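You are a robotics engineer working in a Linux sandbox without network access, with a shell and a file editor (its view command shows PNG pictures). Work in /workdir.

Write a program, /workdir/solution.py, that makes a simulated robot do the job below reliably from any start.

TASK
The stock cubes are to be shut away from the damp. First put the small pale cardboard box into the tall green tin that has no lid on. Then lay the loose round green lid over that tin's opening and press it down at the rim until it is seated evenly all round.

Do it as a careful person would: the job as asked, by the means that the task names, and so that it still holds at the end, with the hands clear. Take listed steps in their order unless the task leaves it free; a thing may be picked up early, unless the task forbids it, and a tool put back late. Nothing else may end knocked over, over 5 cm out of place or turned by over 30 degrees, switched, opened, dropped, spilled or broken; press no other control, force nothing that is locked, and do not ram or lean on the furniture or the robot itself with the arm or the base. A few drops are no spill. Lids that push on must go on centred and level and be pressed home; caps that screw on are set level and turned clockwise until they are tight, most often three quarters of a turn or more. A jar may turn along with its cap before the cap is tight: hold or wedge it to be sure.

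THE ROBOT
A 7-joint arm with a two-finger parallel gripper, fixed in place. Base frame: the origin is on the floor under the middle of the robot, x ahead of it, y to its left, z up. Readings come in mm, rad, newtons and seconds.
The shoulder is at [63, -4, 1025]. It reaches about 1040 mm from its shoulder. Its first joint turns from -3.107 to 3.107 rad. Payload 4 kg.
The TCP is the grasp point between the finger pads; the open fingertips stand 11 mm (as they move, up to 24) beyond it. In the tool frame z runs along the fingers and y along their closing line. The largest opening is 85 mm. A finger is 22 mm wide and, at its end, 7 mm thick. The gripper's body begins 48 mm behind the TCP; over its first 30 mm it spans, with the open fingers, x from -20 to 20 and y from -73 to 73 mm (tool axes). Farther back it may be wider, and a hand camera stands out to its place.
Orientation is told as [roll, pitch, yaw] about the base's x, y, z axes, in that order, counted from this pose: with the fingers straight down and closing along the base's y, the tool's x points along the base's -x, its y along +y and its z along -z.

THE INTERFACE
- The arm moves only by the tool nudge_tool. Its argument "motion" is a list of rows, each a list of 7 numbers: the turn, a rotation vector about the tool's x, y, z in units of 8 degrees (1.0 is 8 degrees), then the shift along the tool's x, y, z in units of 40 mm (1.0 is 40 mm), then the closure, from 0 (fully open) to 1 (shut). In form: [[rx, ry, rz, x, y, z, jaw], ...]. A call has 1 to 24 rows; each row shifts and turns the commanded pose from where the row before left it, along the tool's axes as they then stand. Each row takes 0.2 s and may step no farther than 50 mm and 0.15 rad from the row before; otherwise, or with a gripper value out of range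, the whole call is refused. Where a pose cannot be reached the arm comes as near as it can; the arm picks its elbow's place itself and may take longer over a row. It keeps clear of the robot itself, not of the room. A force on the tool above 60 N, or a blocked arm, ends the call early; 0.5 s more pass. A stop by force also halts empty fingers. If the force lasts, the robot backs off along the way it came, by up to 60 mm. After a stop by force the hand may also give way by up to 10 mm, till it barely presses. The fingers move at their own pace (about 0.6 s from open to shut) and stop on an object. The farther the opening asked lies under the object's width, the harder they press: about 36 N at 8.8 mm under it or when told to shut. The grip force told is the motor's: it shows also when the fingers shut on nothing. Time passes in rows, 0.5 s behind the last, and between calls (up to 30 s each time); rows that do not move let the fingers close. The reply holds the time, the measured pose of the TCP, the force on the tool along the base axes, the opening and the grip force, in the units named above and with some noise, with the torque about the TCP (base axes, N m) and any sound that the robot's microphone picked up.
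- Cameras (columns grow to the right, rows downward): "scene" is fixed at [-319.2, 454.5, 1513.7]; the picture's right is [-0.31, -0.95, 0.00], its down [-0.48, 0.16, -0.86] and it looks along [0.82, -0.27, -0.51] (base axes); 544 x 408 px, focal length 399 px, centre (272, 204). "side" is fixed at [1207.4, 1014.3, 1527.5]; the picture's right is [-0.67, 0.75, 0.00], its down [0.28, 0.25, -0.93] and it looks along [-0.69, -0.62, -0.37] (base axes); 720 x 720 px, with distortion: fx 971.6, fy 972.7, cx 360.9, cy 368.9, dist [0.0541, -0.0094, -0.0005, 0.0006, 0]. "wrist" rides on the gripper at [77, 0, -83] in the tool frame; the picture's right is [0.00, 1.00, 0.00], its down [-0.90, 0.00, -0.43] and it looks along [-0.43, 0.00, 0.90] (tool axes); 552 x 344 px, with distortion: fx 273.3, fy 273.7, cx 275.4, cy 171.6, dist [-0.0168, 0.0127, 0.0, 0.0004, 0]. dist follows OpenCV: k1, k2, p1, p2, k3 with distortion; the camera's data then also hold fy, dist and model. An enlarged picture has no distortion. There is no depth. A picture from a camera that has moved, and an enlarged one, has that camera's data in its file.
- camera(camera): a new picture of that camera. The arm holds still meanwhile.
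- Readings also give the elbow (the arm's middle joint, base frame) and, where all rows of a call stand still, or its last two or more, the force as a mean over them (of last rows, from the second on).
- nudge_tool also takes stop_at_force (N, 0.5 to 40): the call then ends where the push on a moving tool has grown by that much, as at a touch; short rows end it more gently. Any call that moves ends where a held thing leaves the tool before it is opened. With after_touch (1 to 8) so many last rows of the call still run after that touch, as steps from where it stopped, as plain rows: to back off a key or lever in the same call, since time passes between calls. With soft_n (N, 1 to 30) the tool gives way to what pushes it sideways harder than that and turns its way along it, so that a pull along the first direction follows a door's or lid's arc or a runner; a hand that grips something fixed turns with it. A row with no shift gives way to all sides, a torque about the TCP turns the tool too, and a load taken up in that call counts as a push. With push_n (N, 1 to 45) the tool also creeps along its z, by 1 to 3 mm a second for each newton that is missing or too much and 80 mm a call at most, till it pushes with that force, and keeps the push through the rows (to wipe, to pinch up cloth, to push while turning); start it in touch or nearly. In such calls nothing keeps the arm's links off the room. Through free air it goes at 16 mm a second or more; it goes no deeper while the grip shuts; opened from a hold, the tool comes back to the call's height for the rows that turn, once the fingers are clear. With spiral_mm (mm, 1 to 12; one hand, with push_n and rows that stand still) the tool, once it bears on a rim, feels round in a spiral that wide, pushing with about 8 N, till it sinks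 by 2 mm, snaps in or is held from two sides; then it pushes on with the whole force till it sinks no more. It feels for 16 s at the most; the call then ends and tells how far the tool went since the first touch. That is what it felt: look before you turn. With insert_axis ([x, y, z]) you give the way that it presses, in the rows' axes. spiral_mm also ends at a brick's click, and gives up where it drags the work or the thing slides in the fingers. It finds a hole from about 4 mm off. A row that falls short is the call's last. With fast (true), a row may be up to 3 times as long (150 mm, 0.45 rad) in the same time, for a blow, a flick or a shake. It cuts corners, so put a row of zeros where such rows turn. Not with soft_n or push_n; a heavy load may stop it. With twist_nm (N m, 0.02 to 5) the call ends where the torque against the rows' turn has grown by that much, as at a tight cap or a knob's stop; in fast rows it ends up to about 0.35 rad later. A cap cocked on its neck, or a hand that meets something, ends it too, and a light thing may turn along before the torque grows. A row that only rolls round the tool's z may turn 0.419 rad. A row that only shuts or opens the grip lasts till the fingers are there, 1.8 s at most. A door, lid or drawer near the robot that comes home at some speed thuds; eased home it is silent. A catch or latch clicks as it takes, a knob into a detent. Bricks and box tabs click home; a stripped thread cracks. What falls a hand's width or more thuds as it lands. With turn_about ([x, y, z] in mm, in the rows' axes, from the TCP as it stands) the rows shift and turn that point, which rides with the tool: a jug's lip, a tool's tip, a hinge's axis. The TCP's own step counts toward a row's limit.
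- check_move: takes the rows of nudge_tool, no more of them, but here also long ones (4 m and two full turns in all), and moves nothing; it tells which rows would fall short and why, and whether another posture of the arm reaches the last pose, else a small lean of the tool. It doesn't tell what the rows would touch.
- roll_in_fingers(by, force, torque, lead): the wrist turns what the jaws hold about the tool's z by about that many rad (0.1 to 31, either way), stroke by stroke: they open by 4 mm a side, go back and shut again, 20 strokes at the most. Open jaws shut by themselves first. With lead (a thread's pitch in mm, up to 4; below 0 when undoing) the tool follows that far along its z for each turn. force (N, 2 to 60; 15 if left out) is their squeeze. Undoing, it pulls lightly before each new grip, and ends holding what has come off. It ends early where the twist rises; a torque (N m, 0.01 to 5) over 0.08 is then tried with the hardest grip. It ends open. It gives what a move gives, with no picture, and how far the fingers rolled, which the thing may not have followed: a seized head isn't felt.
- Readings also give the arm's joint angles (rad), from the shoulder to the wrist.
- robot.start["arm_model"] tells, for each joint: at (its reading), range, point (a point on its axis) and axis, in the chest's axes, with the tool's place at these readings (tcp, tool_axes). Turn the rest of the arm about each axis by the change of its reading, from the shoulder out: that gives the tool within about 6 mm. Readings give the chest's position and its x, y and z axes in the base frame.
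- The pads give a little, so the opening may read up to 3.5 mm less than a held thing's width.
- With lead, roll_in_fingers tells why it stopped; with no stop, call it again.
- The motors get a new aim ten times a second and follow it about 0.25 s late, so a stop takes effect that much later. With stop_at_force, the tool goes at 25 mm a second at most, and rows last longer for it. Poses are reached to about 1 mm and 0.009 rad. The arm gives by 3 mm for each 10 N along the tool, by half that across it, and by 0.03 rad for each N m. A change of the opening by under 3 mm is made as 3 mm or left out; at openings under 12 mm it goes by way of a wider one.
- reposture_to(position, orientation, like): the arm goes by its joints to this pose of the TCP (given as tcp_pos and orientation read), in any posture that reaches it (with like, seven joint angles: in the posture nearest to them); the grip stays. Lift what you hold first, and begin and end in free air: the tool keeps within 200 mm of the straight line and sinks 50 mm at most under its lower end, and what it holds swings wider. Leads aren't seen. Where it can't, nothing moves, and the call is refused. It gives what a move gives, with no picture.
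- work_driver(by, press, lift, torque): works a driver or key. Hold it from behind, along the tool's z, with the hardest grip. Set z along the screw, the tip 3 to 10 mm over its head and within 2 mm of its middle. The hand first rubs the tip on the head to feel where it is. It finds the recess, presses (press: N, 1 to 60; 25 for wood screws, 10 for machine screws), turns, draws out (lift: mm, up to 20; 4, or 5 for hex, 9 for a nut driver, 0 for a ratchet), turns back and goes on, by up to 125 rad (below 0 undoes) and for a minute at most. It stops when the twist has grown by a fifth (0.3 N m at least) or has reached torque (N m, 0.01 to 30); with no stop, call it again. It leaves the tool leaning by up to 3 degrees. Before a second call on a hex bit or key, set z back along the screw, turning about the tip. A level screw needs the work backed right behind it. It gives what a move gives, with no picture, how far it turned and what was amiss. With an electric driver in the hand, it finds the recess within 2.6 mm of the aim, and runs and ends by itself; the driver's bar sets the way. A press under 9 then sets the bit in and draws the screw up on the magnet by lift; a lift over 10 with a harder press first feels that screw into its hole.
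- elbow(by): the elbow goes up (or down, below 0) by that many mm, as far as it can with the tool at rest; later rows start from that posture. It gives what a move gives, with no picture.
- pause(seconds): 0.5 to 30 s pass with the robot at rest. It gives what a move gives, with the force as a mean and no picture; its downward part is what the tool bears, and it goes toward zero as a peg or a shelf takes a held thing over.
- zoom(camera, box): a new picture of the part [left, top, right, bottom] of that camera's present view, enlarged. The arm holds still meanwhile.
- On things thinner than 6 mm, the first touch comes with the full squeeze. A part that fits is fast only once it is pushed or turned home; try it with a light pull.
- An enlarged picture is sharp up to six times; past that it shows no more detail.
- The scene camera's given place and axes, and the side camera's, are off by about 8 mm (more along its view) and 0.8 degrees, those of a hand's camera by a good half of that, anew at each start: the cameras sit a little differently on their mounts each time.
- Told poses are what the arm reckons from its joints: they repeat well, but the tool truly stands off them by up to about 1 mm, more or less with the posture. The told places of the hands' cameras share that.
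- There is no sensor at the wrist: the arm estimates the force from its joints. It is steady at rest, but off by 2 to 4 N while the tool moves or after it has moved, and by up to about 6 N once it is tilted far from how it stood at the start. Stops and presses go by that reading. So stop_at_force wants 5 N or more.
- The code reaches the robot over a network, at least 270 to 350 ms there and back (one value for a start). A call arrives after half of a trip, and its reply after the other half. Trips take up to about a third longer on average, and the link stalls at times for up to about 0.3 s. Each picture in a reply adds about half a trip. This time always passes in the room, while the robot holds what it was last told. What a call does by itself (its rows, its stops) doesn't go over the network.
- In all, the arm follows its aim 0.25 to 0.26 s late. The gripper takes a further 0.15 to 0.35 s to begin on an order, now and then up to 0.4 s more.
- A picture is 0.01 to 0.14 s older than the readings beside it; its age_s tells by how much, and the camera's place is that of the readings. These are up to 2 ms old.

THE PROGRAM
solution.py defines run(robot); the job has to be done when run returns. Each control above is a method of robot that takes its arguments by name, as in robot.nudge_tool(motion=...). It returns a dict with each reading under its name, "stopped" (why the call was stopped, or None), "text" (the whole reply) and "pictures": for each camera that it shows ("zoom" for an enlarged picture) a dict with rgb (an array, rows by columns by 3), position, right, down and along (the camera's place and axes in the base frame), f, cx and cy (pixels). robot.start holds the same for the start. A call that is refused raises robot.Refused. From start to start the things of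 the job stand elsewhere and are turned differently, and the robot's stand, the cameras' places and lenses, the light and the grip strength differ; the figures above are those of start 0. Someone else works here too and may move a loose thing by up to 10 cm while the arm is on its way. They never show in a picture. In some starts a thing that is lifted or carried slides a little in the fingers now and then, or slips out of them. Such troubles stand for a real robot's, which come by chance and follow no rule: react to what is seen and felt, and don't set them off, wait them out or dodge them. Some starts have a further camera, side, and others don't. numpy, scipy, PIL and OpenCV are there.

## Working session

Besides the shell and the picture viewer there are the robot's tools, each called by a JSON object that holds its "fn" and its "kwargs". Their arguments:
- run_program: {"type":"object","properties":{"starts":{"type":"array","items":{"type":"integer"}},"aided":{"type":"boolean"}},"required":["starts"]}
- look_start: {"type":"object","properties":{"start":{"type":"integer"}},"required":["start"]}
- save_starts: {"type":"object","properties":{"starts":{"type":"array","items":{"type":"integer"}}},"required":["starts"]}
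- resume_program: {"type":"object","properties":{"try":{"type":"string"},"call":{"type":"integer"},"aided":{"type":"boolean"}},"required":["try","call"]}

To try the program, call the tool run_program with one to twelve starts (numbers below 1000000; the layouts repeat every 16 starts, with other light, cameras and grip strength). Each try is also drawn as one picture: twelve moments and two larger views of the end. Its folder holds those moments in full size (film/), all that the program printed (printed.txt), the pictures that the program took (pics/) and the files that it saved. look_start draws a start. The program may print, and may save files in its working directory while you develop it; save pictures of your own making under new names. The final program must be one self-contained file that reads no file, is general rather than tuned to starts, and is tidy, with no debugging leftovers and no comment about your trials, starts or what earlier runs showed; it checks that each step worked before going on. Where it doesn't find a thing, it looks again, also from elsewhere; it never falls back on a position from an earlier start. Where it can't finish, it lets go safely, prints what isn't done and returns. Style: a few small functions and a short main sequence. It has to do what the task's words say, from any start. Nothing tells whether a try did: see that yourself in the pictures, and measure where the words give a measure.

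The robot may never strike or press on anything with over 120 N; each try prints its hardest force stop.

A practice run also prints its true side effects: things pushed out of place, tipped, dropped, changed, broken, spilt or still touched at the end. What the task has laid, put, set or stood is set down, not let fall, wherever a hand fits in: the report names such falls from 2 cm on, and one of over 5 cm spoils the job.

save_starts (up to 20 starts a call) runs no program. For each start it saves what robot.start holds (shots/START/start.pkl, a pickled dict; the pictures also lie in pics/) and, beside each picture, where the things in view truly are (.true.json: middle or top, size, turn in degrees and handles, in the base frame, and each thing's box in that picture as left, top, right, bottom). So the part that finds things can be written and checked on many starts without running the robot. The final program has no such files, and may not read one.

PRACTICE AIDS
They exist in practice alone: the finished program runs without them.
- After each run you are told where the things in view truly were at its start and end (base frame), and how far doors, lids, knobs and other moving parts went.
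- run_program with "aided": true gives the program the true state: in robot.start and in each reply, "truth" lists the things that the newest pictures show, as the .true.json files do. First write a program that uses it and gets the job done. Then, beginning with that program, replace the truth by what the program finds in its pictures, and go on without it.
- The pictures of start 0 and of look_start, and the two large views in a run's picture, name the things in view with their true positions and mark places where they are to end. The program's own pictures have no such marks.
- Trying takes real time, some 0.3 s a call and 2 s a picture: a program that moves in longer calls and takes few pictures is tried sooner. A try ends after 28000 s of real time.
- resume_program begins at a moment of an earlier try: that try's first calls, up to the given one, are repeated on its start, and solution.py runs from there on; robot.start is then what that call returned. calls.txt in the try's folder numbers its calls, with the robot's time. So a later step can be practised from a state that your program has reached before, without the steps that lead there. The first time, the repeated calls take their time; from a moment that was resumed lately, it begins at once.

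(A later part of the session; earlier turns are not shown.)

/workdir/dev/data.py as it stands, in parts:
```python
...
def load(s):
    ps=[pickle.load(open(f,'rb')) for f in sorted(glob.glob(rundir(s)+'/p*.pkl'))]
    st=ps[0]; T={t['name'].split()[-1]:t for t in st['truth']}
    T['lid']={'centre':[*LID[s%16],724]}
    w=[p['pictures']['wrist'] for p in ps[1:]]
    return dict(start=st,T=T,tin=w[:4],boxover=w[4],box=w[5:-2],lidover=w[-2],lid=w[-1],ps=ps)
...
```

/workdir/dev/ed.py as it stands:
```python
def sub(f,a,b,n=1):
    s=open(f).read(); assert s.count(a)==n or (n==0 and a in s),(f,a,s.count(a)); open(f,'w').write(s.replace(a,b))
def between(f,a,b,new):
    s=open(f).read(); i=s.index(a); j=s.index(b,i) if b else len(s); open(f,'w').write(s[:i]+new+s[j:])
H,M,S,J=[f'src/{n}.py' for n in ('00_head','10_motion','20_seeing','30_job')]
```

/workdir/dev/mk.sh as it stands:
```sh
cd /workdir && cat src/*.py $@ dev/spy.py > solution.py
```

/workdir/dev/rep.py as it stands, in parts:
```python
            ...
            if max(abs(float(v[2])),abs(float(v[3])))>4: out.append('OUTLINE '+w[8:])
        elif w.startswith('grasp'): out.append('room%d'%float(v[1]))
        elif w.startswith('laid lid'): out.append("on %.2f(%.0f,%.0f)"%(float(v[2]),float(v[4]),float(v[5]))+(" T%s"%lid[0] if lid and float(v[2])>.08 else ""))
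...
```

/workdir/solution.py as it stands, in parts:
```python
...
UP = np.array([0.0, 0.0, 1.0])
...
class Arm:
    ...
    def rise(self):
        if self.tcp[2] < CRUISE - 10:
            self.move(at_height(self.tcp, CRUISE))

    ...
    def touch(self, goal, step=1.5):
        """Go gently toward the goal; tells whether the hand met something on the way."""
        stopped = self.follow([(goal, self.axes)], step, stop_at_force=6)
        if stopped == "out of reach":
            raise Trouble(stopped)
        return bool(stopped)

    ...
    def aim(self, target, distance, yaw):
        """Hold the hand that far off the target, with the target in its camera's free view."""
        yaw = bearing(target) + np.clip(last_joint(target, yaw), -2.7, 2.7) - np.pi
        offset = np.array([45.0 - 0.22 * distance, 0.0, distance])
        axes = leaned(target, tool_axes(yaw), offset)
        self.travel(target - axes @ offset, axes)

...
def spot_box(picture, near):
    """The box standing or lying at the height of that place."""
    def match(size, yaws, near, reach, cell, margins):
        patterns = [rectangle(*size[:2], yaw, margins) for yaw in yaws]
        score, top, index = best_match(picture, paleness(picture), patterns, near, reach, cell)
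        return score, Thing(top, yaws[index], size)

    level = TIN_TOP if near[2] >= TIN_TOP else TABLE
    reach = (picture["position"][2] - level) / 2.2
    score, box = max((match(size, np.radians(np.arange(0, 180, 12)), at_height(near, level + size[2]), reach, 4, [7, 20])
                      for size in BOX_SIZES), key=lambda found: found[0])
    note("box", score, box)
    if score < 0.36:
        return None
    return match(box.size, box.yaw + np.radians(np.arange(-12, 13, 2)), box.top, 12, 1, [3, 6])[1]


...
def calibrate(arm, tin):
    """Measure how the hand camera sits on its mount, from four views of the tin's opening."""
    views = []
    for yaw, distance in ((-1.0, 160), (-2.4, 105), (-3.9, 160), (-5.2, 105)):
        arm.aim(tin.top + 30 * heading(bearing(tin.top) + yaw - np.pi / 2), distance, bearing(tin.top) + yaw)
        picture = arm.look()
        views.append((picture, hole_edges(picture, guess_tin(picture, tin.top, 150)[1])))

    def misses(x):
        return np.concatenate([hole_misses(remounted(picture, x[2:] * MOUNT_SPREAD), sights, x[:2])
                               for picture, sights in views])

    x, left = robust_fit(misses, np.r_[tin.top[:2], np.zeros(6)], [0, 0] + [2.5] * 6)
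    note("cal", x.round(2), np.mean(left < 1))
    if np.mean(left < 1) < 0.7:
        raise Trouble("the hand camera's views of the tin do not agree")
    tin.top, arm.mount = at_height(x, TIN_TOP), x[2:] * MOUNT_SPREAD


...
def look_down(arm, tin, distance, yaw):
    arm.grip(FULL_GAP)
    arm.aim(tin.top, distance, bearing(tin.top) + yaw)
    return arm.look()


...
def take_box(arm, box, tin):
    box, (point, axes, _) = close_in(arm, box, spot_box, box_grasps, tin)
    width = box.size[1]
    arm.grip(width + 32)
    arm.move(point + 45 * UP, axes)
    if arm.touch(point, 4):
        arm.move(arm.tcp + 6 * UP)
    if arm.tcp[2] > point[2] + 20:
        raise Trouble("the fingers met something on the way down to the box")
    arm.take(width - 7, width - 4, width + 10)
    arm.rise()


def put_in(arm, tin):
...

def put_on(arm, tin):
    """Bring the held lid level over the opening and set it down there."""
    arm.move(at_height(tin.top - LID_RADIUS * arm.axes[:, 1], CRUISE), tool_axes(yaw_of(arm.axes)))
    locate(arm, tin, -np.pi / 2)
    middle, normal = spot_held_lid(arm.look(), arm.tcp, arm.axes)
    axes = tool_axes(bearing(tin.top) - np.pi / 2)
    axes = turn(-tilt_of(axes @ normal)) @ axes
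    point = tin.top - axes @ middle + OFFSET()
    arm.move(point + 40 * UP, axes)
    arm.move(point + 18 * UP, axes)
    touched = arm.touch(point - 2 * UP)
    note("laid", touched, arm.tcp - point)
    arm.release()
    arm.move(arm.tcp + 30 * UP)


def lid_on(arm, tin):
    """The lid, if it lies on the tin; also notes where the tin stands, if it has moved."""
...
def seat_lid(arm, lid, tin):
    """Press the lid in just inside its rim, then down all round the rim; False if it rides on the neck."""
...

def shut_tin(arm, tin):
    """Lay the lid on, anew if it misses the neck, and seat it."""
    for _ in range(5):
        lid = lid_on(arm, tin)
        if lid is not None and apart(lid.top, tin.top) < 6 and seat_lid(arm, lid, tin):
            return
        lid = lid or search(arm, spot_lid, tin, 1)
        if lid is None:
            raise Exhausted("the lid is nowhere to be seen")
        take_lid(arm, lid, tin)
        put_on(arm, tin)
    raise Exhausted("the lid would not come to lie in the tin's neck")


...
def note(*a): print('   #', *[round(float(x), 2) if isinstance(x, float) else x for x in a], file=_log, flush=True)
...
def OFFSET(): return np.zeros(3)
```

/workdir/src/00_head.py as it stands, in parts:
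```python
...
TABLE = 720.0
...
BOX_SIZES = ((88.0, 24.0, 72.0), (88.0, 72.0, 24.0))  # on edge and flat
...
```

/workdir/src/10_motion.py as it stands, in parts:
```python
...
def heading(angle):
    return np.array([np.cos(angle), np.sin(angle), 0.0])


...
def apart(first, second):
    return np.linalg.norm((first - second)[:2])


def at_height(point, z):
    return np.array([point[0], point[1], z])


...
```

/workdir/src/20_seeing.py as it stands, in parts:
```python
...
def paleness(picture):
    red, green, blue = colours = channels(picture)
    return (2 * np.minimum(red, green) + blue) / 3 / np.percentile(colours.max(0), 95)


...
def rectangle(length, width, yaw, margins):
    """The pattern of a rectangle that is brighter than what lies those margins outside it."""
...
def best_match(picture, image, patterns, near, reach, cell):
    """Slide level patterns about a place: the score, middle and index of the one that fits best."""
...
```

```bash
cd /workdir && grep -n "put_on\|take_lid\|#\|lid_on" runs/078_start51/log.txt | sed -n 14,90p | cut -c1-260
```

```text
49:38 75.7 persist/shut_tin/lid_on/look_down/aim/travel/move nudge {'motion': 1} [447.7, 234.6, 1238.1] [0.072, -0.007, -1.012] F [-0.1, 1.2, 0.3] gap 85.3 0.1 J [0.5, 0.4, -0.2, 0.8, 0.1, 1.9, 1.5]  
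50:39 persist/shut_tin/lid_on/look_down/look camera {'camera': 'wrist'}  [('box', [477.0, 229.0, 760.0], 149.0, 0), ('tin', [453.0, 247.0, 894.0], 165.0, 0)]
51:   # outline 0.31 [0. 4. 0.]
52:   # laid lid 0.04 0 [-1.5  3.   0. ]
55:   # lid 0.35 [220.68 503.47 727.5 ]
56:   # lid fit [220.58 503.99] 119 120
57:   # grasp 181.82 33.0 [165.44 564.68 746.5 ] [ 0. -0.  0.]
58:42 83.6 persist/shut_tin/take_lid/close_in/hover/travel/move nudge {'motion': 12} [165.1, 565.1, 1167.9] [-0.042, 0.052, -2.407] F [-0.3, 1.4, -1.1] gap 85.3 0.0 J [1.4, 0.7, -0.0, 0.5, 0.0, 1.9, -0.7]  
59:43 86.2 persist/shut_tin/take_lid/close_in/hover/travel/move nudge {'motion': 9} [166.9, 565.6, 837.2] [-0.002, 0.007, -2.402] F [0.3, 1.2, 0.5] gap 85.3 0.0 J [1.4, 0.8, -0.0, 1.3, 0.0, 1.0, -0.7]  
60:44 persist/shut_tin/take_lid/close_in/look camera {'camera': 'wrist'}  [('box', [477.0, 229.0, 760.0], 149.0, 0), ('tin', [453.0, 247.0, 894.0], 165.0, 0), ('lid', [219.0, 502.0, 724.0], 135.0, 0)]
61:   # lid 0.37 [220.58 503.99 727.5 ]
62:   # lid fit [219.59 502.6 ] 113 114
63:45 89.6 persist/shut_tin/take_lid/grip nudge {'motion': 5} [166.8, 565.1, 836.8] [-0.002, 0.007, -2.402] F [0.3, 1.3, -0.2] gap 28.3 0.2 J [1.4, 0.8, -0.0, 1.3, 0.0, 1.0, -0.7]  
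64:46 90.8 persist/shut_tin/take_lid/move nudge {'motion': 2} [163.9, 563.9, 766.9] [0.003, 0.0, -2.401] F [0.2, 0.6, 0.1] gap 28.3 0.1 J [1.4, 0.9, -0.0, 1.4, 0.0, 0.9, -0.7]  
65:47 94.5 persist/shut_tin/take_lid/touch nudge {'motion': 14, 'stop_at_force': 6} [164.6, 562.2, 745.3] [0.003, 0.0, -2.401] F [-0.5, 0.7, -0.5] gap 28.3 0.0 J [1.4, 1.0, -0.0, 1.4, 0.0, 0.8, -0.7]  
66:48 96.9 persist/shut_tin/take_lid/take/grip nudge {'motion': 5} [164.5, 562.2, 745.4] [0.007, 0.0, -2.4] F [-0.4, 0.6, -0.1] gap 10.5 29.8 J [1.4, 1.0, -0.0, 1.4, 0.0, 0.8, -0.7]  
67:49 98.1 persist/shut_tin/take_lid/move nudge {'motion': 2} [164.3, 562.5, 770.4] [0.001, 0.0, -2.402] F [-0.3, 1.2, -0.2] gap 10.1 29.1 J [1.4, 0.9, -0.0, 1.4, 0.0, 0.9, -0.7]  
68:50 102.1 persist/shut_tin/take_lid/move nudge {'motion': 16} [149.6, 581.3, 1168.4] [-0.063, 0.072, -2.405] F [-0.9, 1.3, -2.4] gap 9.7 30.0 J [1.4, 0.7, -0.0, 0.4, 0.0, 1.9, -0.7]  
69:51 107.3 persist/shut_tin/put_on/move nudge {'motion': 22} [396.3, 310.4, 1169.2] [0.0, 0.004, -2.398] F [-1.3, 1.2, 0.7] gap 9.7 29.8 J [0.8, 0.4, 0.0, 1.0, -0.0, 1.8, 0.0]  
70:52 110.8 persist/shut_tin/put_on/locate/aim/travel/move nudge {'motion': 13} [462.6, 232.2, 1192.5] [-0.003, 0.002, -1.016] F [-0.6, 1.6, -1.2] gap 9.7 30.0 J [0.4, 0.4, -0.2, 0.9, 0.1, 1.9, 1.6]  
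71:53 persist/shut_tin/put_on/locate/look camera {'camera': 'wrist'}  [('box', [477.0, 229.0, 760.0], 149.0, 0), ('tin', [453.0, 247.0, 894.0], 165.0, 0), ('lid', [528.0, 277.0, 1158.0], -143.0, 10)]
72:   # tin 0.08 [ 448.86  247.22 1068.  ]
73:   # tin fit [454.   248.31] 74 74
74:   # outline 0.06 [ 4. -4.  0.]
75:54 persist/shut_tin/put_on/look camera {'camera': 'wrist'}  [('box', [477.0, 229.0, 760.0], 149.0, 0), ('tin', [453.0, 247.0, 894.0], 165.0, 0), ('lid', [528.0, 277.0, 1158.0], -143.0, 10)]
76:   # held [ 9.2 -0.1 -2.4] [ 0.1 -1.7] 51 65
77:55 113.8 persist/shut_tin/put_on/move nudge {'motion': 5} [384.8, 199.8, 1126.0] [0.166, -0.001, -1.002] F [-0.7, 0.8, -1.1] gap 9.7 30.0 J [0.3, 0.0, -0.2, 1.6, 0.0, 1.4, 1.6]  
78:56 114.9 persist/shut_tin/put_on/move nudge {'motion': 1} [385.0, 200.7, 1103.8] [0.157, -0.002, -1.012] F [-0.3, 1.1, -1.4] gap 9.7 30.1 J [0.3, 0.1, -0.2, 1.6, 0.0, 1.3, 1.6]  
79:57 118.0 persist/shut_tin/put_on/touch nudge {'motion': 14, 'stop_at_force': 6} [385.5, 201.0, 1093.1] [0.161, 0.0, -1.012] F [-1.6, 1.4, 0.4] gap 9.7 30.1 J [0.3, 0.1, -0.2, 1.7, 0.0, 1.3, 1.6] stopped in row 11: the force on the tool changed by as much as
80:   # laid True [0.56 0.44 7.24]
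81:58 120.2 persist/shut_tin/put_on/release/grip nudge {'motion': 5} [385.9, 201.1, 1094.0] [0.161, 0.0, -1.012] F [-0.2, 2.1, 1.9] gap 21.6 0.1 J [0.3, 0.1, -0.2, 1.7, 0.0, 1.3, 1.6]  
82:59 121.3 persist/shut_tin/put_on/move nudge {'motion': 1} [385.6, 201.0, 1122.6] [0.159, 0.0, -1.012] F [-0.6, 1.3, -1.1] gap 21.6 0.1 J [0.3, 0.1, -0.2, 1.6, 0.0, 1.4, 1.6]  
83:60 124.5 persist/shut_tin/lid_on/look_down/grip nudge {'motion': 5} [385.6, 200.8, 1123.0] [0.159, 0.0, -1.012] F [-1.4, 1.6, -1.4] gap 85.3 0.0 J [0.3, 0.1, -0.2, 1.6, 0.0, 1.4, 1.6]  
84:61 125.7 persist/shut_tin/lid_on/look_down/aim/travel/rise/move nudge {'motion': 2} [385.6, 201.6, 1168.0] [0.159, 0.0, -1.012] F [-0.6, 1.4, -0.7] gap 85.3 0.0 J [0.3, 0.1, -0.2, 1.4, 0.0, 1.5, 1.6]  
85:62 127.2 persist/shut_tin/lid_on/look_down/aim/travel/move nudge {'motion': 3} [447.5, 235.4, 1237.4] [0.067, 0.0, -1.009] F [-0.7, 1.5, -0.7] gap 85.3 0.1 J [0.5, 0.4, -0.1, 0.8, 0.0, 1.9, 1.6]  
86:63 persist/shut_tin/lid_on/look_down/look camera {'camera': 'wrist'}  [('box', [477.0, 229.0, 760.0], 149.0, 0), ('tin', [453.0, 247.0, 894.0], 165.0, 0), ('lid', [455.0, 249.0, 1070.0], -143.0, 1)]
87:   # outline 0.33 [0. 2. 0.]
88:   # laid lid 0.3 0 [3.  1.5 0. ]
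110:   # plate [-0.53 -0.46 -0.45 -0.73]
115:   # ease 4.15 [505.5 274.1] [-0.7, -0.1, 10.8]
117:   # grasp 57.5 32.88 [ 530.34  286.48 1092.5 ] [ 0. -0.  0.]
118:90 189.1 persist/shut_tin/take_lid/hover/travel/rise/move nudge {'motion': 1} [505.4, 274.3, 1167.3] [-0.005, -0.007, -1.107] F [0.2, 1.3, -0.2] gap 0.0 24.4 J [0.5, 0.6, -0.2, 0.7, 0.1, 1.9, 1.4]  
119:91 194.7 persist/shut_tin/take_lid/hover/travel/move nudge {'motion': 24} [526.3, 284.6, 1180.5] [-0.046, 0.021, 2.573] F [-2.0, 1.1, 0.0] gap 0.0 23.5 J [0.6, 0.6, 0.3, 0.6, -0.2, 1.9, -1.0]  
120:92 196.6 persist/shut_tin/take_lid/hover/travel/move nudge {'motion': 5} [530.8, 286.7, 1183.5] [-0.061, -0.011, 2.035] F [-0.9, 0.6, -1.3] gap 0.0 24.5 J [0.6, 0.6, 0.3, 0.6, -0.2, 1.9, -1.6]  
121:93 198.8 persist/shut_tin/take_lid/grip nudge {'motion': 5} [530.7, 286.8, 1183.6] [-0.061, -0.011, 2.033] F [-0.7, 0.5, -1.2] gap 27.9 0.0 J [0.6, 0.6, 0.3, 0.6, -0.2, 1.9, -1.6]  
122:94 200.1 persist/shut_tin/take_lid/move nudge {'motion': 2} [530.3, 285.8, 1112.8] [-0.004, -0.002, 2.033] F [-1.2, 1.1, -0.1] gap 27.9 0.0 J [0.7, 0.6, 0.4, 0.8, -0.2, 1.7, -1.5]  
123:95 203.7 persist/shut_tin/take_lid/touch nudge {'motion': 14, 'stop_at_force': 6} [529.8, 285.6, 1091.4] [-0.004, 0.0, 2.033] F [-1.1, 1.3, -0.1] gap 27.9 0.3 J [0.7, 0.6, 0.4, 0.9, -0.2, 1.7, -1.5]  
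124:96 206.1 persist/shut_tin/take_lid/take/grip nudge {'motion': 5} [529.0, 285.9, 1091.9] [0.0, 0.0, 2.029] F [-3.6, 2.7, 1.5] gap 7.6 29.6 J [0.7, 0.6, 0.4, 0.9, -0.2, 1.7, -1.5]  
125:97 207.3 persist/shut_tin/take_lid/move nudge {'motion': 2} [530.6, 285.6, 1116.3] [-0.005, 0.0, 2.033] F [-0.3, 2.0, -0.1] gap 6.7 29.6 J [0.7, 0.6, 0.4, 0.8, -0.2, 1.8, -1.5]  
126:98 208.8 persist/shut_tin/take_lid/move nudge {'motion': 3} [553.2, 297.0, 1167.3] [-0.07, -0.005, 2.032] F [-0.8, 1.1, -0.9] gap 6.7 30.1 J [0.6, 0.7, 0.4, 0.5, -0.3, 1.9, -1.6]  
127:99 209.8 persist/shut_tin/put_on/move nudge {'motion': 1} [529.9, 286.6, 1167.7] [-0.028, -0.003, 2.03] F [-0.4, 1.8, -0.6] gap 6.7 30.0 J [0.7, 0.6, 0.4, 0.6, -0.2, 1.9, -1.6]  
128:100 215.5 persist/shut_tin/put_on/locate/aim/travel/move nudge {'motion': 24} [477.3, 243.3, 1189.0] [0.007, 0.007, -1.657] F [-0.6, 1.3, -2.4] gap 7.1 29.8 J [0.5, 0.4, -0.1, 0.8, 0.1, 1.9, 0.9]  
129:101 217.5 persist/shut_tin/put_on/locate/aim/travel/move nudge {'motion': 6} [464.1, 232.9, 1194.6] [0.004, 0.0, -1.004] F [-0.1, 1.8, -0.2] gap 7.1 29.8 J [0.4, 0.4, -0.3, 0.9, 0.1, 1.9, 1.5]  
130:102 persist/shut_tin/put_on/locate/look camera {'camera': 'wrist'}  [('box', [484.0, 228.0, 760.0], 149.0, 0), ('tin', [459.0, 246.0, 894.0], 165.0, 0), ('lid', [526.0, 279.0, 1158.0], 47.0, 11)]
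131:   # tin 0.1 [ 459.    243.31 1068.  ]
132:   # tin fit [460.17 247.64] 70 70
133:   # outline 0.07 [ 4. -2.  0.]
134:103 persist/shut_tin/put_on/look camera {'camera': 'wrist'}  [('box', [484.0, 228.0, 760.0], 149.0, 0), ('tin', [459.0, 246.0, 894.0], 165.0, 0), ('lid', [526.0, 279.0, 1158.0], 47.0, 11)]
135:   # held [10.9 -1.  -3.6] [-0.8 -1.6] 53 69
136:104 220.4 persist/shut_tin/put_on/move nudge {'motion': 5} [392.0, 198.3, 1125.8] [0.188, 0.014, -1.012] F [0.2, 0.9, -1.0] gap 7.1 29.9 J [0.3, 0.0, -0.3, 1.6, -0.0, 1.3, 1.6]  
137:105 221.5 persist/shut_tin/put_on/move nudge {'motion': 1} [392.5, 200.0, 1104.1] [0.194, 0.018, -1.021] F [0.1, 1.6, -0.3] gap 7.1 29.4 J [0.3, 0.0, -0.3, 1.6, -0.0, 1.3, 1.6]  
138:106 224.6 persist/shut_tin/put_on/touch nudge {'motion': 14, 'stop_at_force': 6} [392.7, 198.7, 1093.0] [0.194, 0.017, -1.023] F [-0.6, 2.7, 0.4] gap 7.1 29.3 J [0.3, 0.1, -0.3, 1.7, -0.0, 1.2, 1.6] stopped in row 12: the force on the tool changed by as mu
139:   # laid True [ 0.38 -0.12  6.78]
140:107 226.9 persist/shut_tin/put_on/release/grip nudge {'motion': 5} [393.3, 199.1, 1094.0] [0.196, 0.017, -1.021] F [0.7, 3.2, 1.8] gap 18.9 0.0 J [0.3, 0.1, -0.3, 1.7, -0.0, 1.2, 1.6]  
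141:108 227.9 persist/shut_tin/put_on/move nudge {'motion': 1} [392.5, 198.8, 1122.9] [0.194, 0.018, -1.023] F [-0.3, 1.5, -0.9] gap 18.9 0.0 J [0.3, 0.0, -0.3, 1.6, -0.0, 1.3, 1.6]  
142:109 230.5 persist/shut_tin/lid_on/look_down/grip nudge {'motion': 5} [392.5, 199.2, 1122.8] [0.194, 0.018, -1.016] F [-0.4, 1.3, -0.2] gap 85.3 0.0 J [0.3, 0.0, -0.3, 1.6, -0.0, 1.3, 1.6]  
143:110 231.7 persist/shut_tin/lid_on/look_down/aim/travel/rise/move nudge {'motion': 2} [393.5, 198.8, 1167.9] [0.194, 0.018, -1.016] F [-0.4, 1.3, -0.2] gap 85.3 0.1 J [0.3, 0.0, -0.3, 1.4, -0.0, 1.5, 1.6]  
144:111 233.2 persist/shut_tin/lid_on/look_down/aim/travel/move nudge {'motion': 3} [453.3, 235.4, 1237.1] [0.064, -0.004, -1.02] F [-1.3, 1.7, 0.6] gap 85.3 0.0 J [0.4, 0.4, -0.3, 0.8, 0.1, 1.9, 1.5]  
145:112 persist/shut_tin/lid_on/look_down/look camera {'camera': 'wrist'}  [('box', [484.0, 228.0, 760.0], 149.0, 0), ('tin', [459.0, 246.0, 894.0], 165.0, 0), ('lid', [461.0, 248.0, 1070.0], 46.0, 1)]
146:   # outline 0.33 [0. 2. 0.]
147:   # laid lid 0.3 0 [3.  1.5 0. ]
169:   # plate [-0.46 -0.51 -0.57 -0.54]
175:   # ease 4.32 [511.3 272.9] [-0.6, 1.3, 10.7]
177:   # grasp 57.5 32.88 [ 536.52  285.81 1092.5 ] [ 0. -0.  0.]
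178:140 295.9 persist/shut_tin/take_lid/hover/travel/rise/move nudge {'motion': 1} [511.9, 272.7, 1167.8] [-0.007, 0.0, -1.103] F [-0.3, 2.8, -2.0] gap 0.0 24.2 J [0.4, 0.6, -0.3, 0.6, 0.2, 1.9, 1.4]  
179:141 301.6 persist/shut_tin/take_lid/hover/travel/move nudge {'motion': 24} [532.2, 283.9, 1180.9] [-0.054, 0.026, 2.571] F [-0.4, 2.0, 0.3] gap 0.0 23.4 J [0.6, 0.6, 0.2, 0.6, -0.1, 1.9, -1.1]  
180:142 303.4 persist/shut_tin/take_lid/hover/travel/move nudge {'motion': 5} [536.3, 286.5, 1183.0] [-0.073, -0.004, 2.023] F [-0.5, 2.1, -1.3] gap 0.0 23.8 J [0.6, 0.6, 0.2, 0.6, -0.2, 1.9, -1.6]  
```

```bash
cd /workdir && for s in 48 54; do echo == $s; grep -n -B7 -A6 "TROUBLE" runs/078_start$s/log.txt | cut -c1-330; done
```

```text
== 48
66-   # lid fit [291.15 502.21] 112 113
67-49 95.1 persist/shut_tin/take_lid/grip nudge {'motion': 5} [229.6, 556.5, 836.1] [-0.004, 0.003, -2.307] F [0.0, 0.3, -0.4] gap 28.0 0.1 J [1.2, 0.8, -0.2, 1.3, 0.2, 1.0, -0.6]  
68-50 96.2 persist/shut_tin/take_lid/move nudge {'motion': 2} [229.9, 557.8, 767.9] [-0.002, -0.002, -2.305] F [-0.3, -0.7, -1.6] gap 28.0 0.1 J [1.2, 1.0, -0.2, 1.3, 0.2, 0.9, -0.6]  
69-51 100.0 persist/shut_tin/take_lid/touch nudge {'motion': 15, 'stop_at_force': 6} [231.5, 555.2, 745.2] [-0.002, -0.003, -2.307] F [-0.8, 0.8, -0.8] gap 28.0 0.1 J [1.2, 1.0, -0.2, 1.3, 0.2, 0.9, -0.6]  
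70-52 102.4 persist/shut_tin/take_lid/take/grip nudge {'motion': 5} [231.5, 555.5, 746.0] [0.002, -0.002, -2.297] F [-1.5, 0.6, 0.8] gap 9.9 30.6 J [1.2, 1.0, -0.2, 1.3, 0.2, 0.9, -0.6]  
71-53 103.6 persist/shut_tin/take_lid/move nudge {'motion': 2} [231.5, 555.3, 770.5] [-0.003, -0.003, -2.298] F [-2.6, 0.2, -2.1] gap 9.9 30.7 J [1.2, 0.9, -0.2, 1.3, 0.2, 0.9, -0.6]  
72-54 106.0 persist/shut_tin/take_lid/move nudge {'motion': 16} [221.4, 564.2, 963.0] [-0.002, -0.002, -2.298] F [-0.4, -0.3, -0.7] gap 0.0 24.2 J [1.2, 0.7, -0.2, 1.0, 0.2, 1.4, -0.5] stopped in row 8: the held thing left the tool; the commanded pose is  
73:   # TROUBLE the load slipped out of the fingers
74-55 108.2 persist/let_go/release/grip nudge {'motion': 5} [221.3, 564.3, 963.2] [-0.002, -0.003, -2.298] F [-0.4, -0.3, -0.6] gap 12.0 0.1 J [1.2, 0.7, -0.2, 1.0, 0.2, 1.4, -0.5]  
75-56 110.9 persist/let_go/rise/move nudge {'motion': 6} [221.4, 564.9, 1166.5] [-0.043, 0.091, -2.3] F [-1.4, -0.5, -2.0] gap 12.0 0.1 J [1.2, 0.7, -0.2, 0.5, 0.2, 1.9, -0.5]  
76-57 114.0 persist/shut_tin/lid_on/look_down/grip nudge {'motion': 5} [221.4, 564.7, 1167.7] [-0.043, 0.091, -2.3] F [-0.2, 0.0, -2.1] gap 84.8 0.0 J [1.2, 0.7, -0.2, 0.5, 0.2, 1.9, -0.5]  
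77-58 117.4 persist/shut_tin/lid_on/look_down/aim/travel/move nudge {'motion': 13} [469.2, 308.7, 1235.6] [0.128, 0.003, -0.902] F [-0.8, 0.9, -2.1] gap 84.8 0.0 J [0.5, 0.5, -0.4, 0.6, 0.2, 1.9, 1.5]  
78-59 119.4 persist/shut_tin/lid_on/look_down/aim/travel/move elbow {'by': 100} [469.4, 308.7, 1235.5] [0.126, 0.0, -0.908] F [-0.7, 0.7, -0.9] gap 84.8 0.1 J [0.7, 0.5, 0.0, 0.6, -0.0, 1.9, 1.6]  ['out of reach, approached as far as the arm can: row 1']
79-60 persist/shut_tin/lid_on/look_down/look camera {'camera': 'wrist'}  [('box', [479.0, 329.0, 761.0], -27.0, 1), ('tin', [482.0, 329.0, 895.0], -65.0, 1)]
== 54
62-   # lid 0.37 [218.96 572.93 727.5 ]
63-   # lid fit [219.97 572.13] 113 115
64-46 97.6 persist/shut_tin/take_lid/grip nudge {'motion': 5} [169.5, 630.5, 836.6] [0.009, 0.0, -2.438] F [0.6, -0.7, -0.5] gap 27.7 0.0 J [1.4, 1.0, 0.1, 1.0, -0.0, 1.2, -0.7]  
65-47 98.9 persist/shut_tin/take_lid/move nudge {'motion': 2} [166.9, 635.8, 767.8] [-0.002, 0.0, -2.438] F [0.7, 0.6, 0.2] gap 27.7 0.0 J [1.4, 1.1, 0.1, 1.0, -0.1, 1.1, -0.7]  
66-48 102.7 persist/shut_tin/take_lid/touch nudge {'motion': 15, 'stop_at_force': 6} [167.3, 634.1, 745.5] [-0.002, -0.002, -2.438] F [0.9, 0.5, 0.5] gap 27.7 0.1 J [1.4, 1.1, 0.1, 1.0, -0.1, 1.0, -0.7]  
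67-49 105.0 persist/shut_tin/take_lid/take/grip nudge {'motion': 5} [167.3, 634.1, 746.0] [0.0, -0.002, -2.438] F [1.0, 0.7, 0.1] gap 9.7 30.3 J [1.4, 1.1, 0.1, 1.0, -0.1, 1.0, -0.7]  
68-50 106.5 persist/shut_tin/take_lid/move nudge {'motion': 2} [167.4, 633.9, 770.1] [-0.002, -0.002, -2.438] F [0.3, 0.7, -0.3] gap 0.0 25.2 J [1.4, 1.1, 0.1, 1.0, -0.1, 1.1, -0.7] stopped in row 2: the held thing left the tool; the commanded pose is  
69:   # TROUBLE the load slipped out of the fingers
70-51 108.7 persist/let_go/release/grip nudge {'motion': 5} [167.4, 633.9, 770.2] [-0.002, -0.002, -2.438] F [0.4, 0.7, -0.5] gap 11.9 0.0 J [1.4, 1.1, 0.1, 1.0, -0.1, 1.1, -0.7]  
71-52 111.6 persist/let_go/rise/move nudge {'motion': 10} [167.2, 633.6, 1168.0] [-0.169, 0.197, -2.454] F [0.8, 0.6, -2.3] gap 11.9 0.0 J [1.4, 0.7, 0.0, 0.5, -0.0, 1.7, -0.7]  
72-53 114.2 persist/shut_tin/lid_on/look_down/grip nudge {'motion': 5} [167.1, 633.6, 1168.3] [-0.169, 0.197, -2.454] F [0.1, 1.4, -0.9] gap 85.3 0.0 J [1.4, 0.7, 0.0, 0.5, -0.0, 1.7, -0.7]  
73-54 118.1 persist/shut_tin/lid_on/look_down/aim/travel/move nudge {'motion': 15} [419.6, 312.3, 1236.7] [0.094, 0.002, -0.84] F [0.1, 0.3, -0.1] gap 85.3 0.1 J [0.6, 0.4, -0.2, 0.7, 0.1, 1.9, 1.5]  
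74-55 persist/shut_tin/lid_on/look_down/look camera {'camera': 'wrist'}  [('box', [426.0, 328.0, 760.0], -24.0, 0), ('tin', [426.0, 328.0, 894.0], 153.0, 0)]
75-   # outline 0.3 [ 0. -2.  0.]
```

```bash
cd /workdir && grep -n -B2 "# box" runs/078_start54/log.txt | cut -c1-250; ls runs/078_start54/pics | head -30
```

```text
20-16 30.1 persist/stow_box/search/aim/travel/move elbow {'by': 100} [618.0, 85.4, 1219.5] [-0.141, 0.104, 2.464] F [0.7, 1.3, -1.8] gap 85.3 0.1 J [0.3, 0.6, 0.4, 0.5, -0.3, 1.9, -0.7]  ['out of reach, approached as far as the arm can: row 1']
21-17 persist/stow_box/search/look camera {'camera': 'wrist'}  [('box', [570.0, 115.0, 756.0], 32.0, 0), ('tin', [426.0, 328.0, 894.0], 153.0, 0)]
22:   # box 0.5 Thing(top=array([574.13, 111.83, 792.  ]), yaw=np.float64(0.6283185307179586), size=(88.0, 24.0, 72.0))
--
25-19 36.8 persist/stow_box/take_box/close_in/hover/travel/move nudge {'motion': 8} [570.5, 114.3, 866.1] [-0.004, 0.0, -2.583] F [0.1, -0.1, -1.2] gap 85.3 0.0 J [0.3, 0.7, 0.2, 1.5, -0.2, 1.0, 0.5]  
26-20 persist/stow_box/take_box/close_in/look camera {'camera': 'wrist'}  [('box', [570.0, 115.0, 756.0], 32.0, 0), ('tin', [426.0, 328.0, 894.0], 153.0, 0)]
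27:   # box 0.39 Thing(top=array([574.13, 113.83, 792.  ]), yaw=np.float64(0.6283185307179586), size=(88.0, 24.0, 72.0))
000_scene.json
000_scene.png
000_side.json
000_side.png
000_wrist.json
000_wrist.png
004_wrist.json
004_wrist.png
006_wrist.json
006_wrist.png
009_wrist.json
009_wrist.png
013_wrist.json
013_wrist.png
017_wrist.json
017_wrist.png
022_wrist.json
022_wrist.png
026_wrist.json
026_wrist.png
036_wrist.json
036_wrist.png
047_wrist.json
047_wrist.png
053_wrist.json
053_wrist.png
056_wrist.json
056_wrist.png
060_wrist.json
060_wrist.png
```

View /workdir/runs/078_start54/film.png

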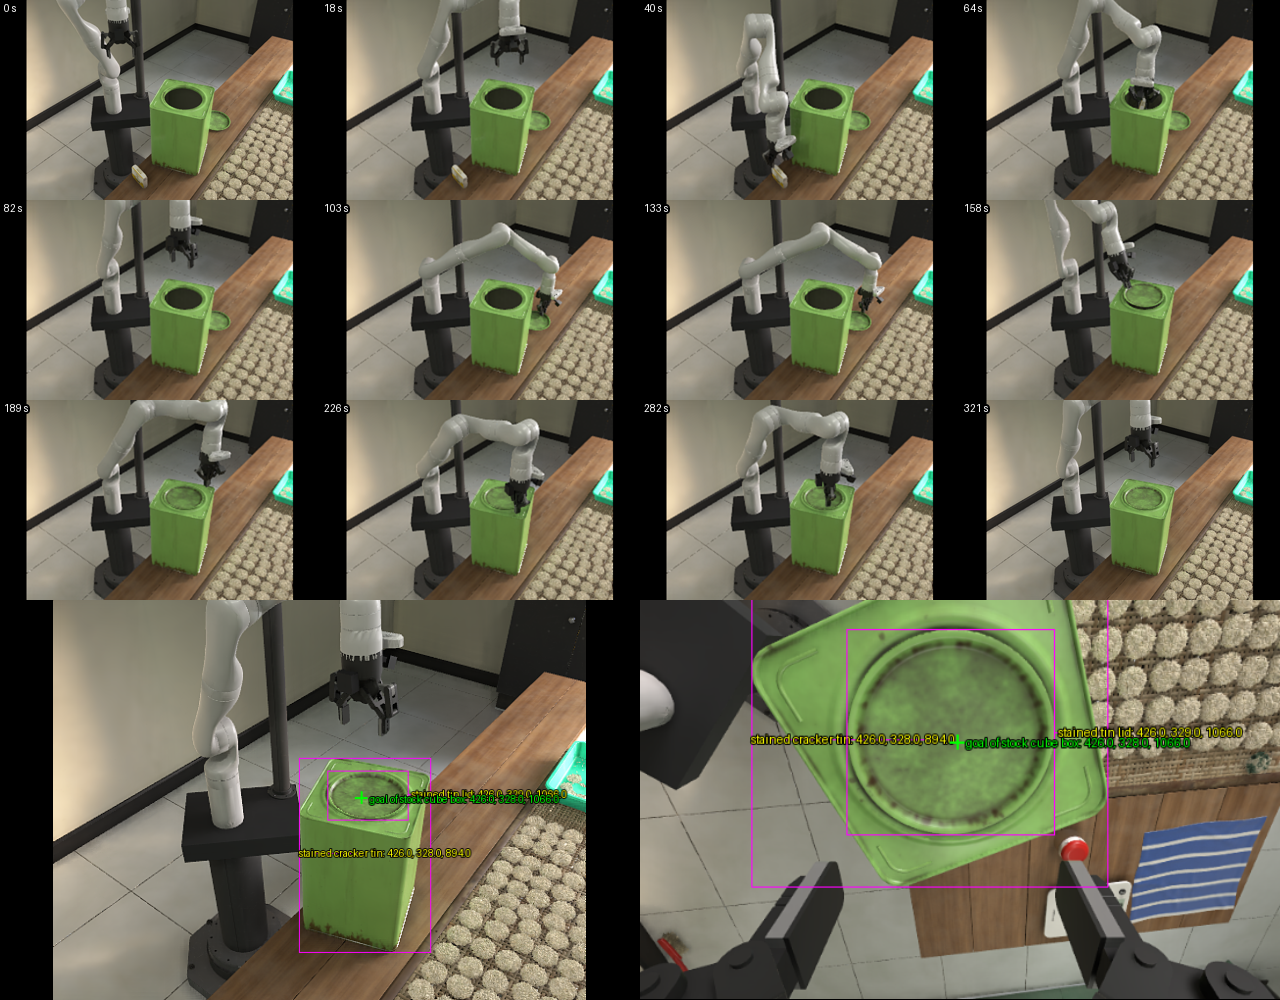

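View /workdir/runs/078_start54/pics/022_wrist.png

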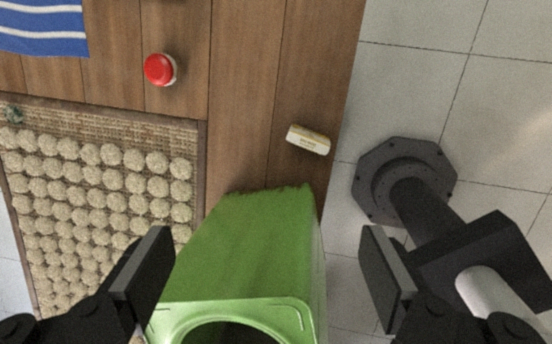

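```bash
cd /workdir && for d in runs/0[4-7]*_start*; do [ -f $d/log.txt ] && grep -A1 "close_in/look" $d/log.txt | grep "# box" | awk -v d=$d '{print $3, d}'; done | sort -n | head -12; echo; for d in runs/0[4-7]*_start*; do [ -f $d/log.txt ] && grep -A1 "search/look" $d/log.txt | grep "# box" | awk -v d=$d '{print $3, d}'; done | sort -n | head -14; ls dev
```

```text
0.39 runs/078_start54
0.41 runs/061_start40
0.55 runs/061_start42
0.57 runs/061_start41
0.58 runs/061_start47
0.6 runs/061_start44
0.6 runs/061_start44
0.61 runs/078_start50
0.61 runs/078_start55
0.62 runs/061_start46
0.62 runs/078_start49
0.63 runs/078_start48

0.48 runs/078_start48
0.5 runs/078_start54
0.56 runs/078_start52
0.61 runs/061_start44
0.62 runs/061_start42
0.63 runs/061_start40
0.63 runs/061_start46
0.63 runs/061_start47
0.65 runs/061_start41
0.65 runs/078_start51
0.67 runs/078_start53
0.67 runs/078_start55
0.68 runs/061_start44
0.68 runs/061_start45
base.py
cal.py
cal2.pkl
cal2.py
collect.py
data.py
e1.py
e10.py
e11.py
e12.py
e13.py
e14.py
e15.py
e16.py
e17.py
e2.py
e3.py
e4.py
e5.py
e6.py
e7.py
e8.py
e9.py
ed.py
grips.py
held.py
held2.py
lib.py
lidfit.py
lids.py
m1.py
m2.py
m3.py
m4.py
mk.sh
mont.py
moves.py
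presses.py
rep.py
res.py
side12.py
spy.py
t_box.py
t_box2.py
t_cal.py
t_find.py
t_held.py
t_in.py
t_laid.py
t_laid2.py
t_laid3.py
t_prof.py
t_yel.py
top.py
track.py
var.sh
```

View /workdir/runs/078_start54/pics/026_wrist.png

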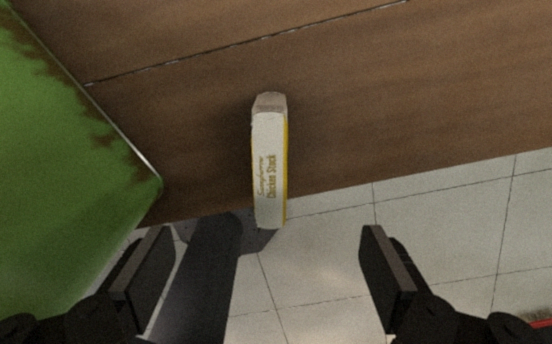

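```bash
cd /workdir && cat dev/t_box2.py dev/lib.py | head -70
```

```text
import sys; sys.path.insert(0,'dev')
from lib import *
from multiprocessing import Pool
def note(*a): pass
def items():
    for d in sorted(sum((glob.glob(f'runs/{p}_start*') for p in sys.argv[1:]),[])):
        box=None
        for f in sorted(glob.glob(d+'/p*.pkl')):
            l=pickle.load(open(f,'rb'))
            for t in l.get('truth',[]):
                if t['name'].endswith('box'): box=np.array(t['centre'])
            w=l.get('where','')
            if 'wrist' in l['pictures'] and box is not None and ('search' in w or 'close_in' in w or not w and f[-7:-4]!='000'): yield f,box,w
def base(p):
    r,g,b=channels(p); return (2*np.minimum(r,g)+b)/3
V={'abs':base,'mean':lambda p:base(p)/base(p).mean(),'p90':lambda p:base(p)/np.percentile(base(p),90),'log.2':lambda p:np.log(base(p)+.2),'log.5':lambda p:np.log(base(p)+.5),
   'max':lambda p:base(p)/np.percentile(channels(p).max(0),95)}
def work(it):
    f,box,w=it; p=pickle.load(open(f,'rb'))['pictures']['wrist']
    a=np.array(p['along']); pos=np.array(p['position']); near=pos+a*(TABLE-pos[2])/a[2]
    out=[]
    for k,v in V.items():
        im=v(p); best=max((best_match(p,im,[rectangle(*s[:2],y,[7,20]) for y in np.radians(np.arange(0,180,12))],at_height(near,TABLE+s[2]),260,4) for s in BOX_SIZES),key=lambda m:m[0])
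        out.append((best[0],apart(best[1],box)<20))
    return f,w,out
if __name__=='__main__':
    R=Pool().map(work,list(items()))
    for i,k in enumerate(V):
        t=sorted((round(o[i][0],2),f[5:16]) for f,w,o in R if o[i][1]); n=sorted(((round(o[i][0],2),f[5:]) for f,w,o in R if not o[i][1]),reverse=True)
        print(k,len(t),'true',[x[0] for x in t[:8]],'false',len(n),[x[0] for x in n[:8]],t[0][1],n[0][1])
import glob
exec(''.join(open(f).read() for f in sorted(glob.glob('src/*.py'))))
from data import *
def note(*a): pass
```

```bash
cd /workdir && cat > dev/t_box3.py <<'EOF'
import sys; sys.path.insert(0,'dev')
from lib import *
from multiprocessing import Pool
def items():
    for d in sorted(sum((glob.glob(f'runs/{p}_start*') for p in sys.argv[1:]),[])):
        box=None
        for f in sorted(glob.glob(d+'/p*.pkl')):
            l=pickle.load(open(f,'rb'))
            for t in l.get('truth',[]):
                if t['name'].endswith('box'): box=np.array(t['centre'])
            w=l.get('where','')
            if 'wrist' in l['pictures'] and box is not None and 'take_box' in w and 'close_in' in w: yield f,box
def work(it):
    f,box=it; p=pickle.load(open(f,'rb'))['pictures']['wrist']
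    im=paleness(p); out=[]
    def sc(near,reach): return max((best_match(p,im,[rectangle(*s[:2],y,[7,20]) for y in np.radians(np.arange(0,180,12))],at_height(near,TABLE+s[2]),reach,4) for s in BOX_SIZES),key=lambda m:m[0])
    t=sc(box,100)
    fs=[sc(box+110*heading(a),20)[0] for a in np.arange(0,6.28,0.4)]
    return round(t[0],2),round(apart(t[1],box),1),round(max(fs),2),f[5:16]
if __name__=='__main__':
    R=Pool().map(work,list(items()))
    print(len(R)); print(sorted(R)[:8]); print(sorted(R,key=lambda r:-r[2])[:8])
EOF
ls runs | cut -d_ -f1 | uniq -c | awk '$1>3' | tr '\n' ' '; python dev/t_box3.py '0[3-7]?'
```

```text
      8 027      11 028       8 032       8 051       8 061       8 078 50
[(0.35, np.float64(5.7), 0.15, '078_start54'), (0.43, np.float64(0.0), 0.2, '061_start40'), (0.47, np.float64(8.9), 0.15, '051_start38'), (0.52, np.float64(5.7), 0.21, '032_start26'), (0.52, np.float64(8.9), 0.2, '061_start42'), (0.54, np.float64(5.7), 0.21, '032_start26'), (0.54, np.float64(12.6), 0.13, '061_start47'), (0.55, np.float64(0.0), 0.15, '032_start23')]
[(0.58, np.float64(12.0), 0.35, '051_start35'), (0.59, np.float64(8.0), 0.33, '078_start50'), (0.65, np.float64(0.0), 0.3, '078_start51'), (0.76, np.float64(8.9), 0.28, '078_start53'), (0.83, np.float64(4.0), 0.27, '061_start45'), (0.73, np.float64(8.9), 0.26, '051_start37'), (0.75, np.float64(4.0), 0.25, '061_start44'), (0.55, np.float64(4.0), 0.22, '032_start23')]
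```

```bash
cd /workdir && python - <<'EOF'
import sys; sys.path.insert(0,'dev')
from ed import *
sub(S,'''    """The box standing or lying at the height of that place."""''','''    """The box standing or lying at the height of that place; right there, a weaker match will do."""''')
sub(S,'    if score < 0.36:\n','    if score < (0.25 if apart(box.top, near) < 15 else 0.36):\n')
sub(J,'    if np.mean(left < 1) < 0.7:\n','    if np.sum(left < 1) < max(100, 0.7 * len(left)):\n')
sub(J,'''def put_on(arm, tin):
    """Bring the held lid level over the opening and set it down there."""''','''def put_on(arm, tin, correction):
    """Bring the held lid level over the opening and set it down there."""''')
sub(J,'tin.top - axes @ middle + OFFSET()','tin.top - axes @ middle + correction')
sub(J,'''    touched = arm.touch(point - 2 * UP)
    note("laid", touched, arm.tcp - point)
''','''    arm.touch(point - 2 * UP)
    note("laid", bool(arm.state["stopped"]), arm.tcp - point)
''')
sub(J,'''    arm.rise()
    look_down(arm, tin, 170, -np.pi / 2)
    return True''','''    arm.rise()
    note("final", look_down(arm, tin, 170, -np.pi / 2) is None)
    return True''')
between(J,'def shut_tin(arm, tin):','        lid = lid or search','''def shut_tin(arm, tin):
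    """Lay the lid on and seat it; if it misses the neck, lay it anew with a corrected aim."""
    correction = np.zeros(3)
    for _ in range(5):
        lid = lid_on(arm, tin)
        if lid is not None and apart(lid.top, tin.top) < 6:
            if seat_lid(arm, lid, tin):
                return
            correction += at_height(tin.top - lid.top, 0) / 2
''')
sub(J,'        put_on(arm, tin)\n','        put_on(arm, tin, correction)\n')
sub('dev/rep.py',"        elif w.startswith('grasp')","        elif w.startswith('final'): pass\n        elif w.startswith('grasp')")
EOF
sh dev/mk.sh; python -c "import ast;ast.parse(open('solution.py').read())"
```

```text
(no output)
```

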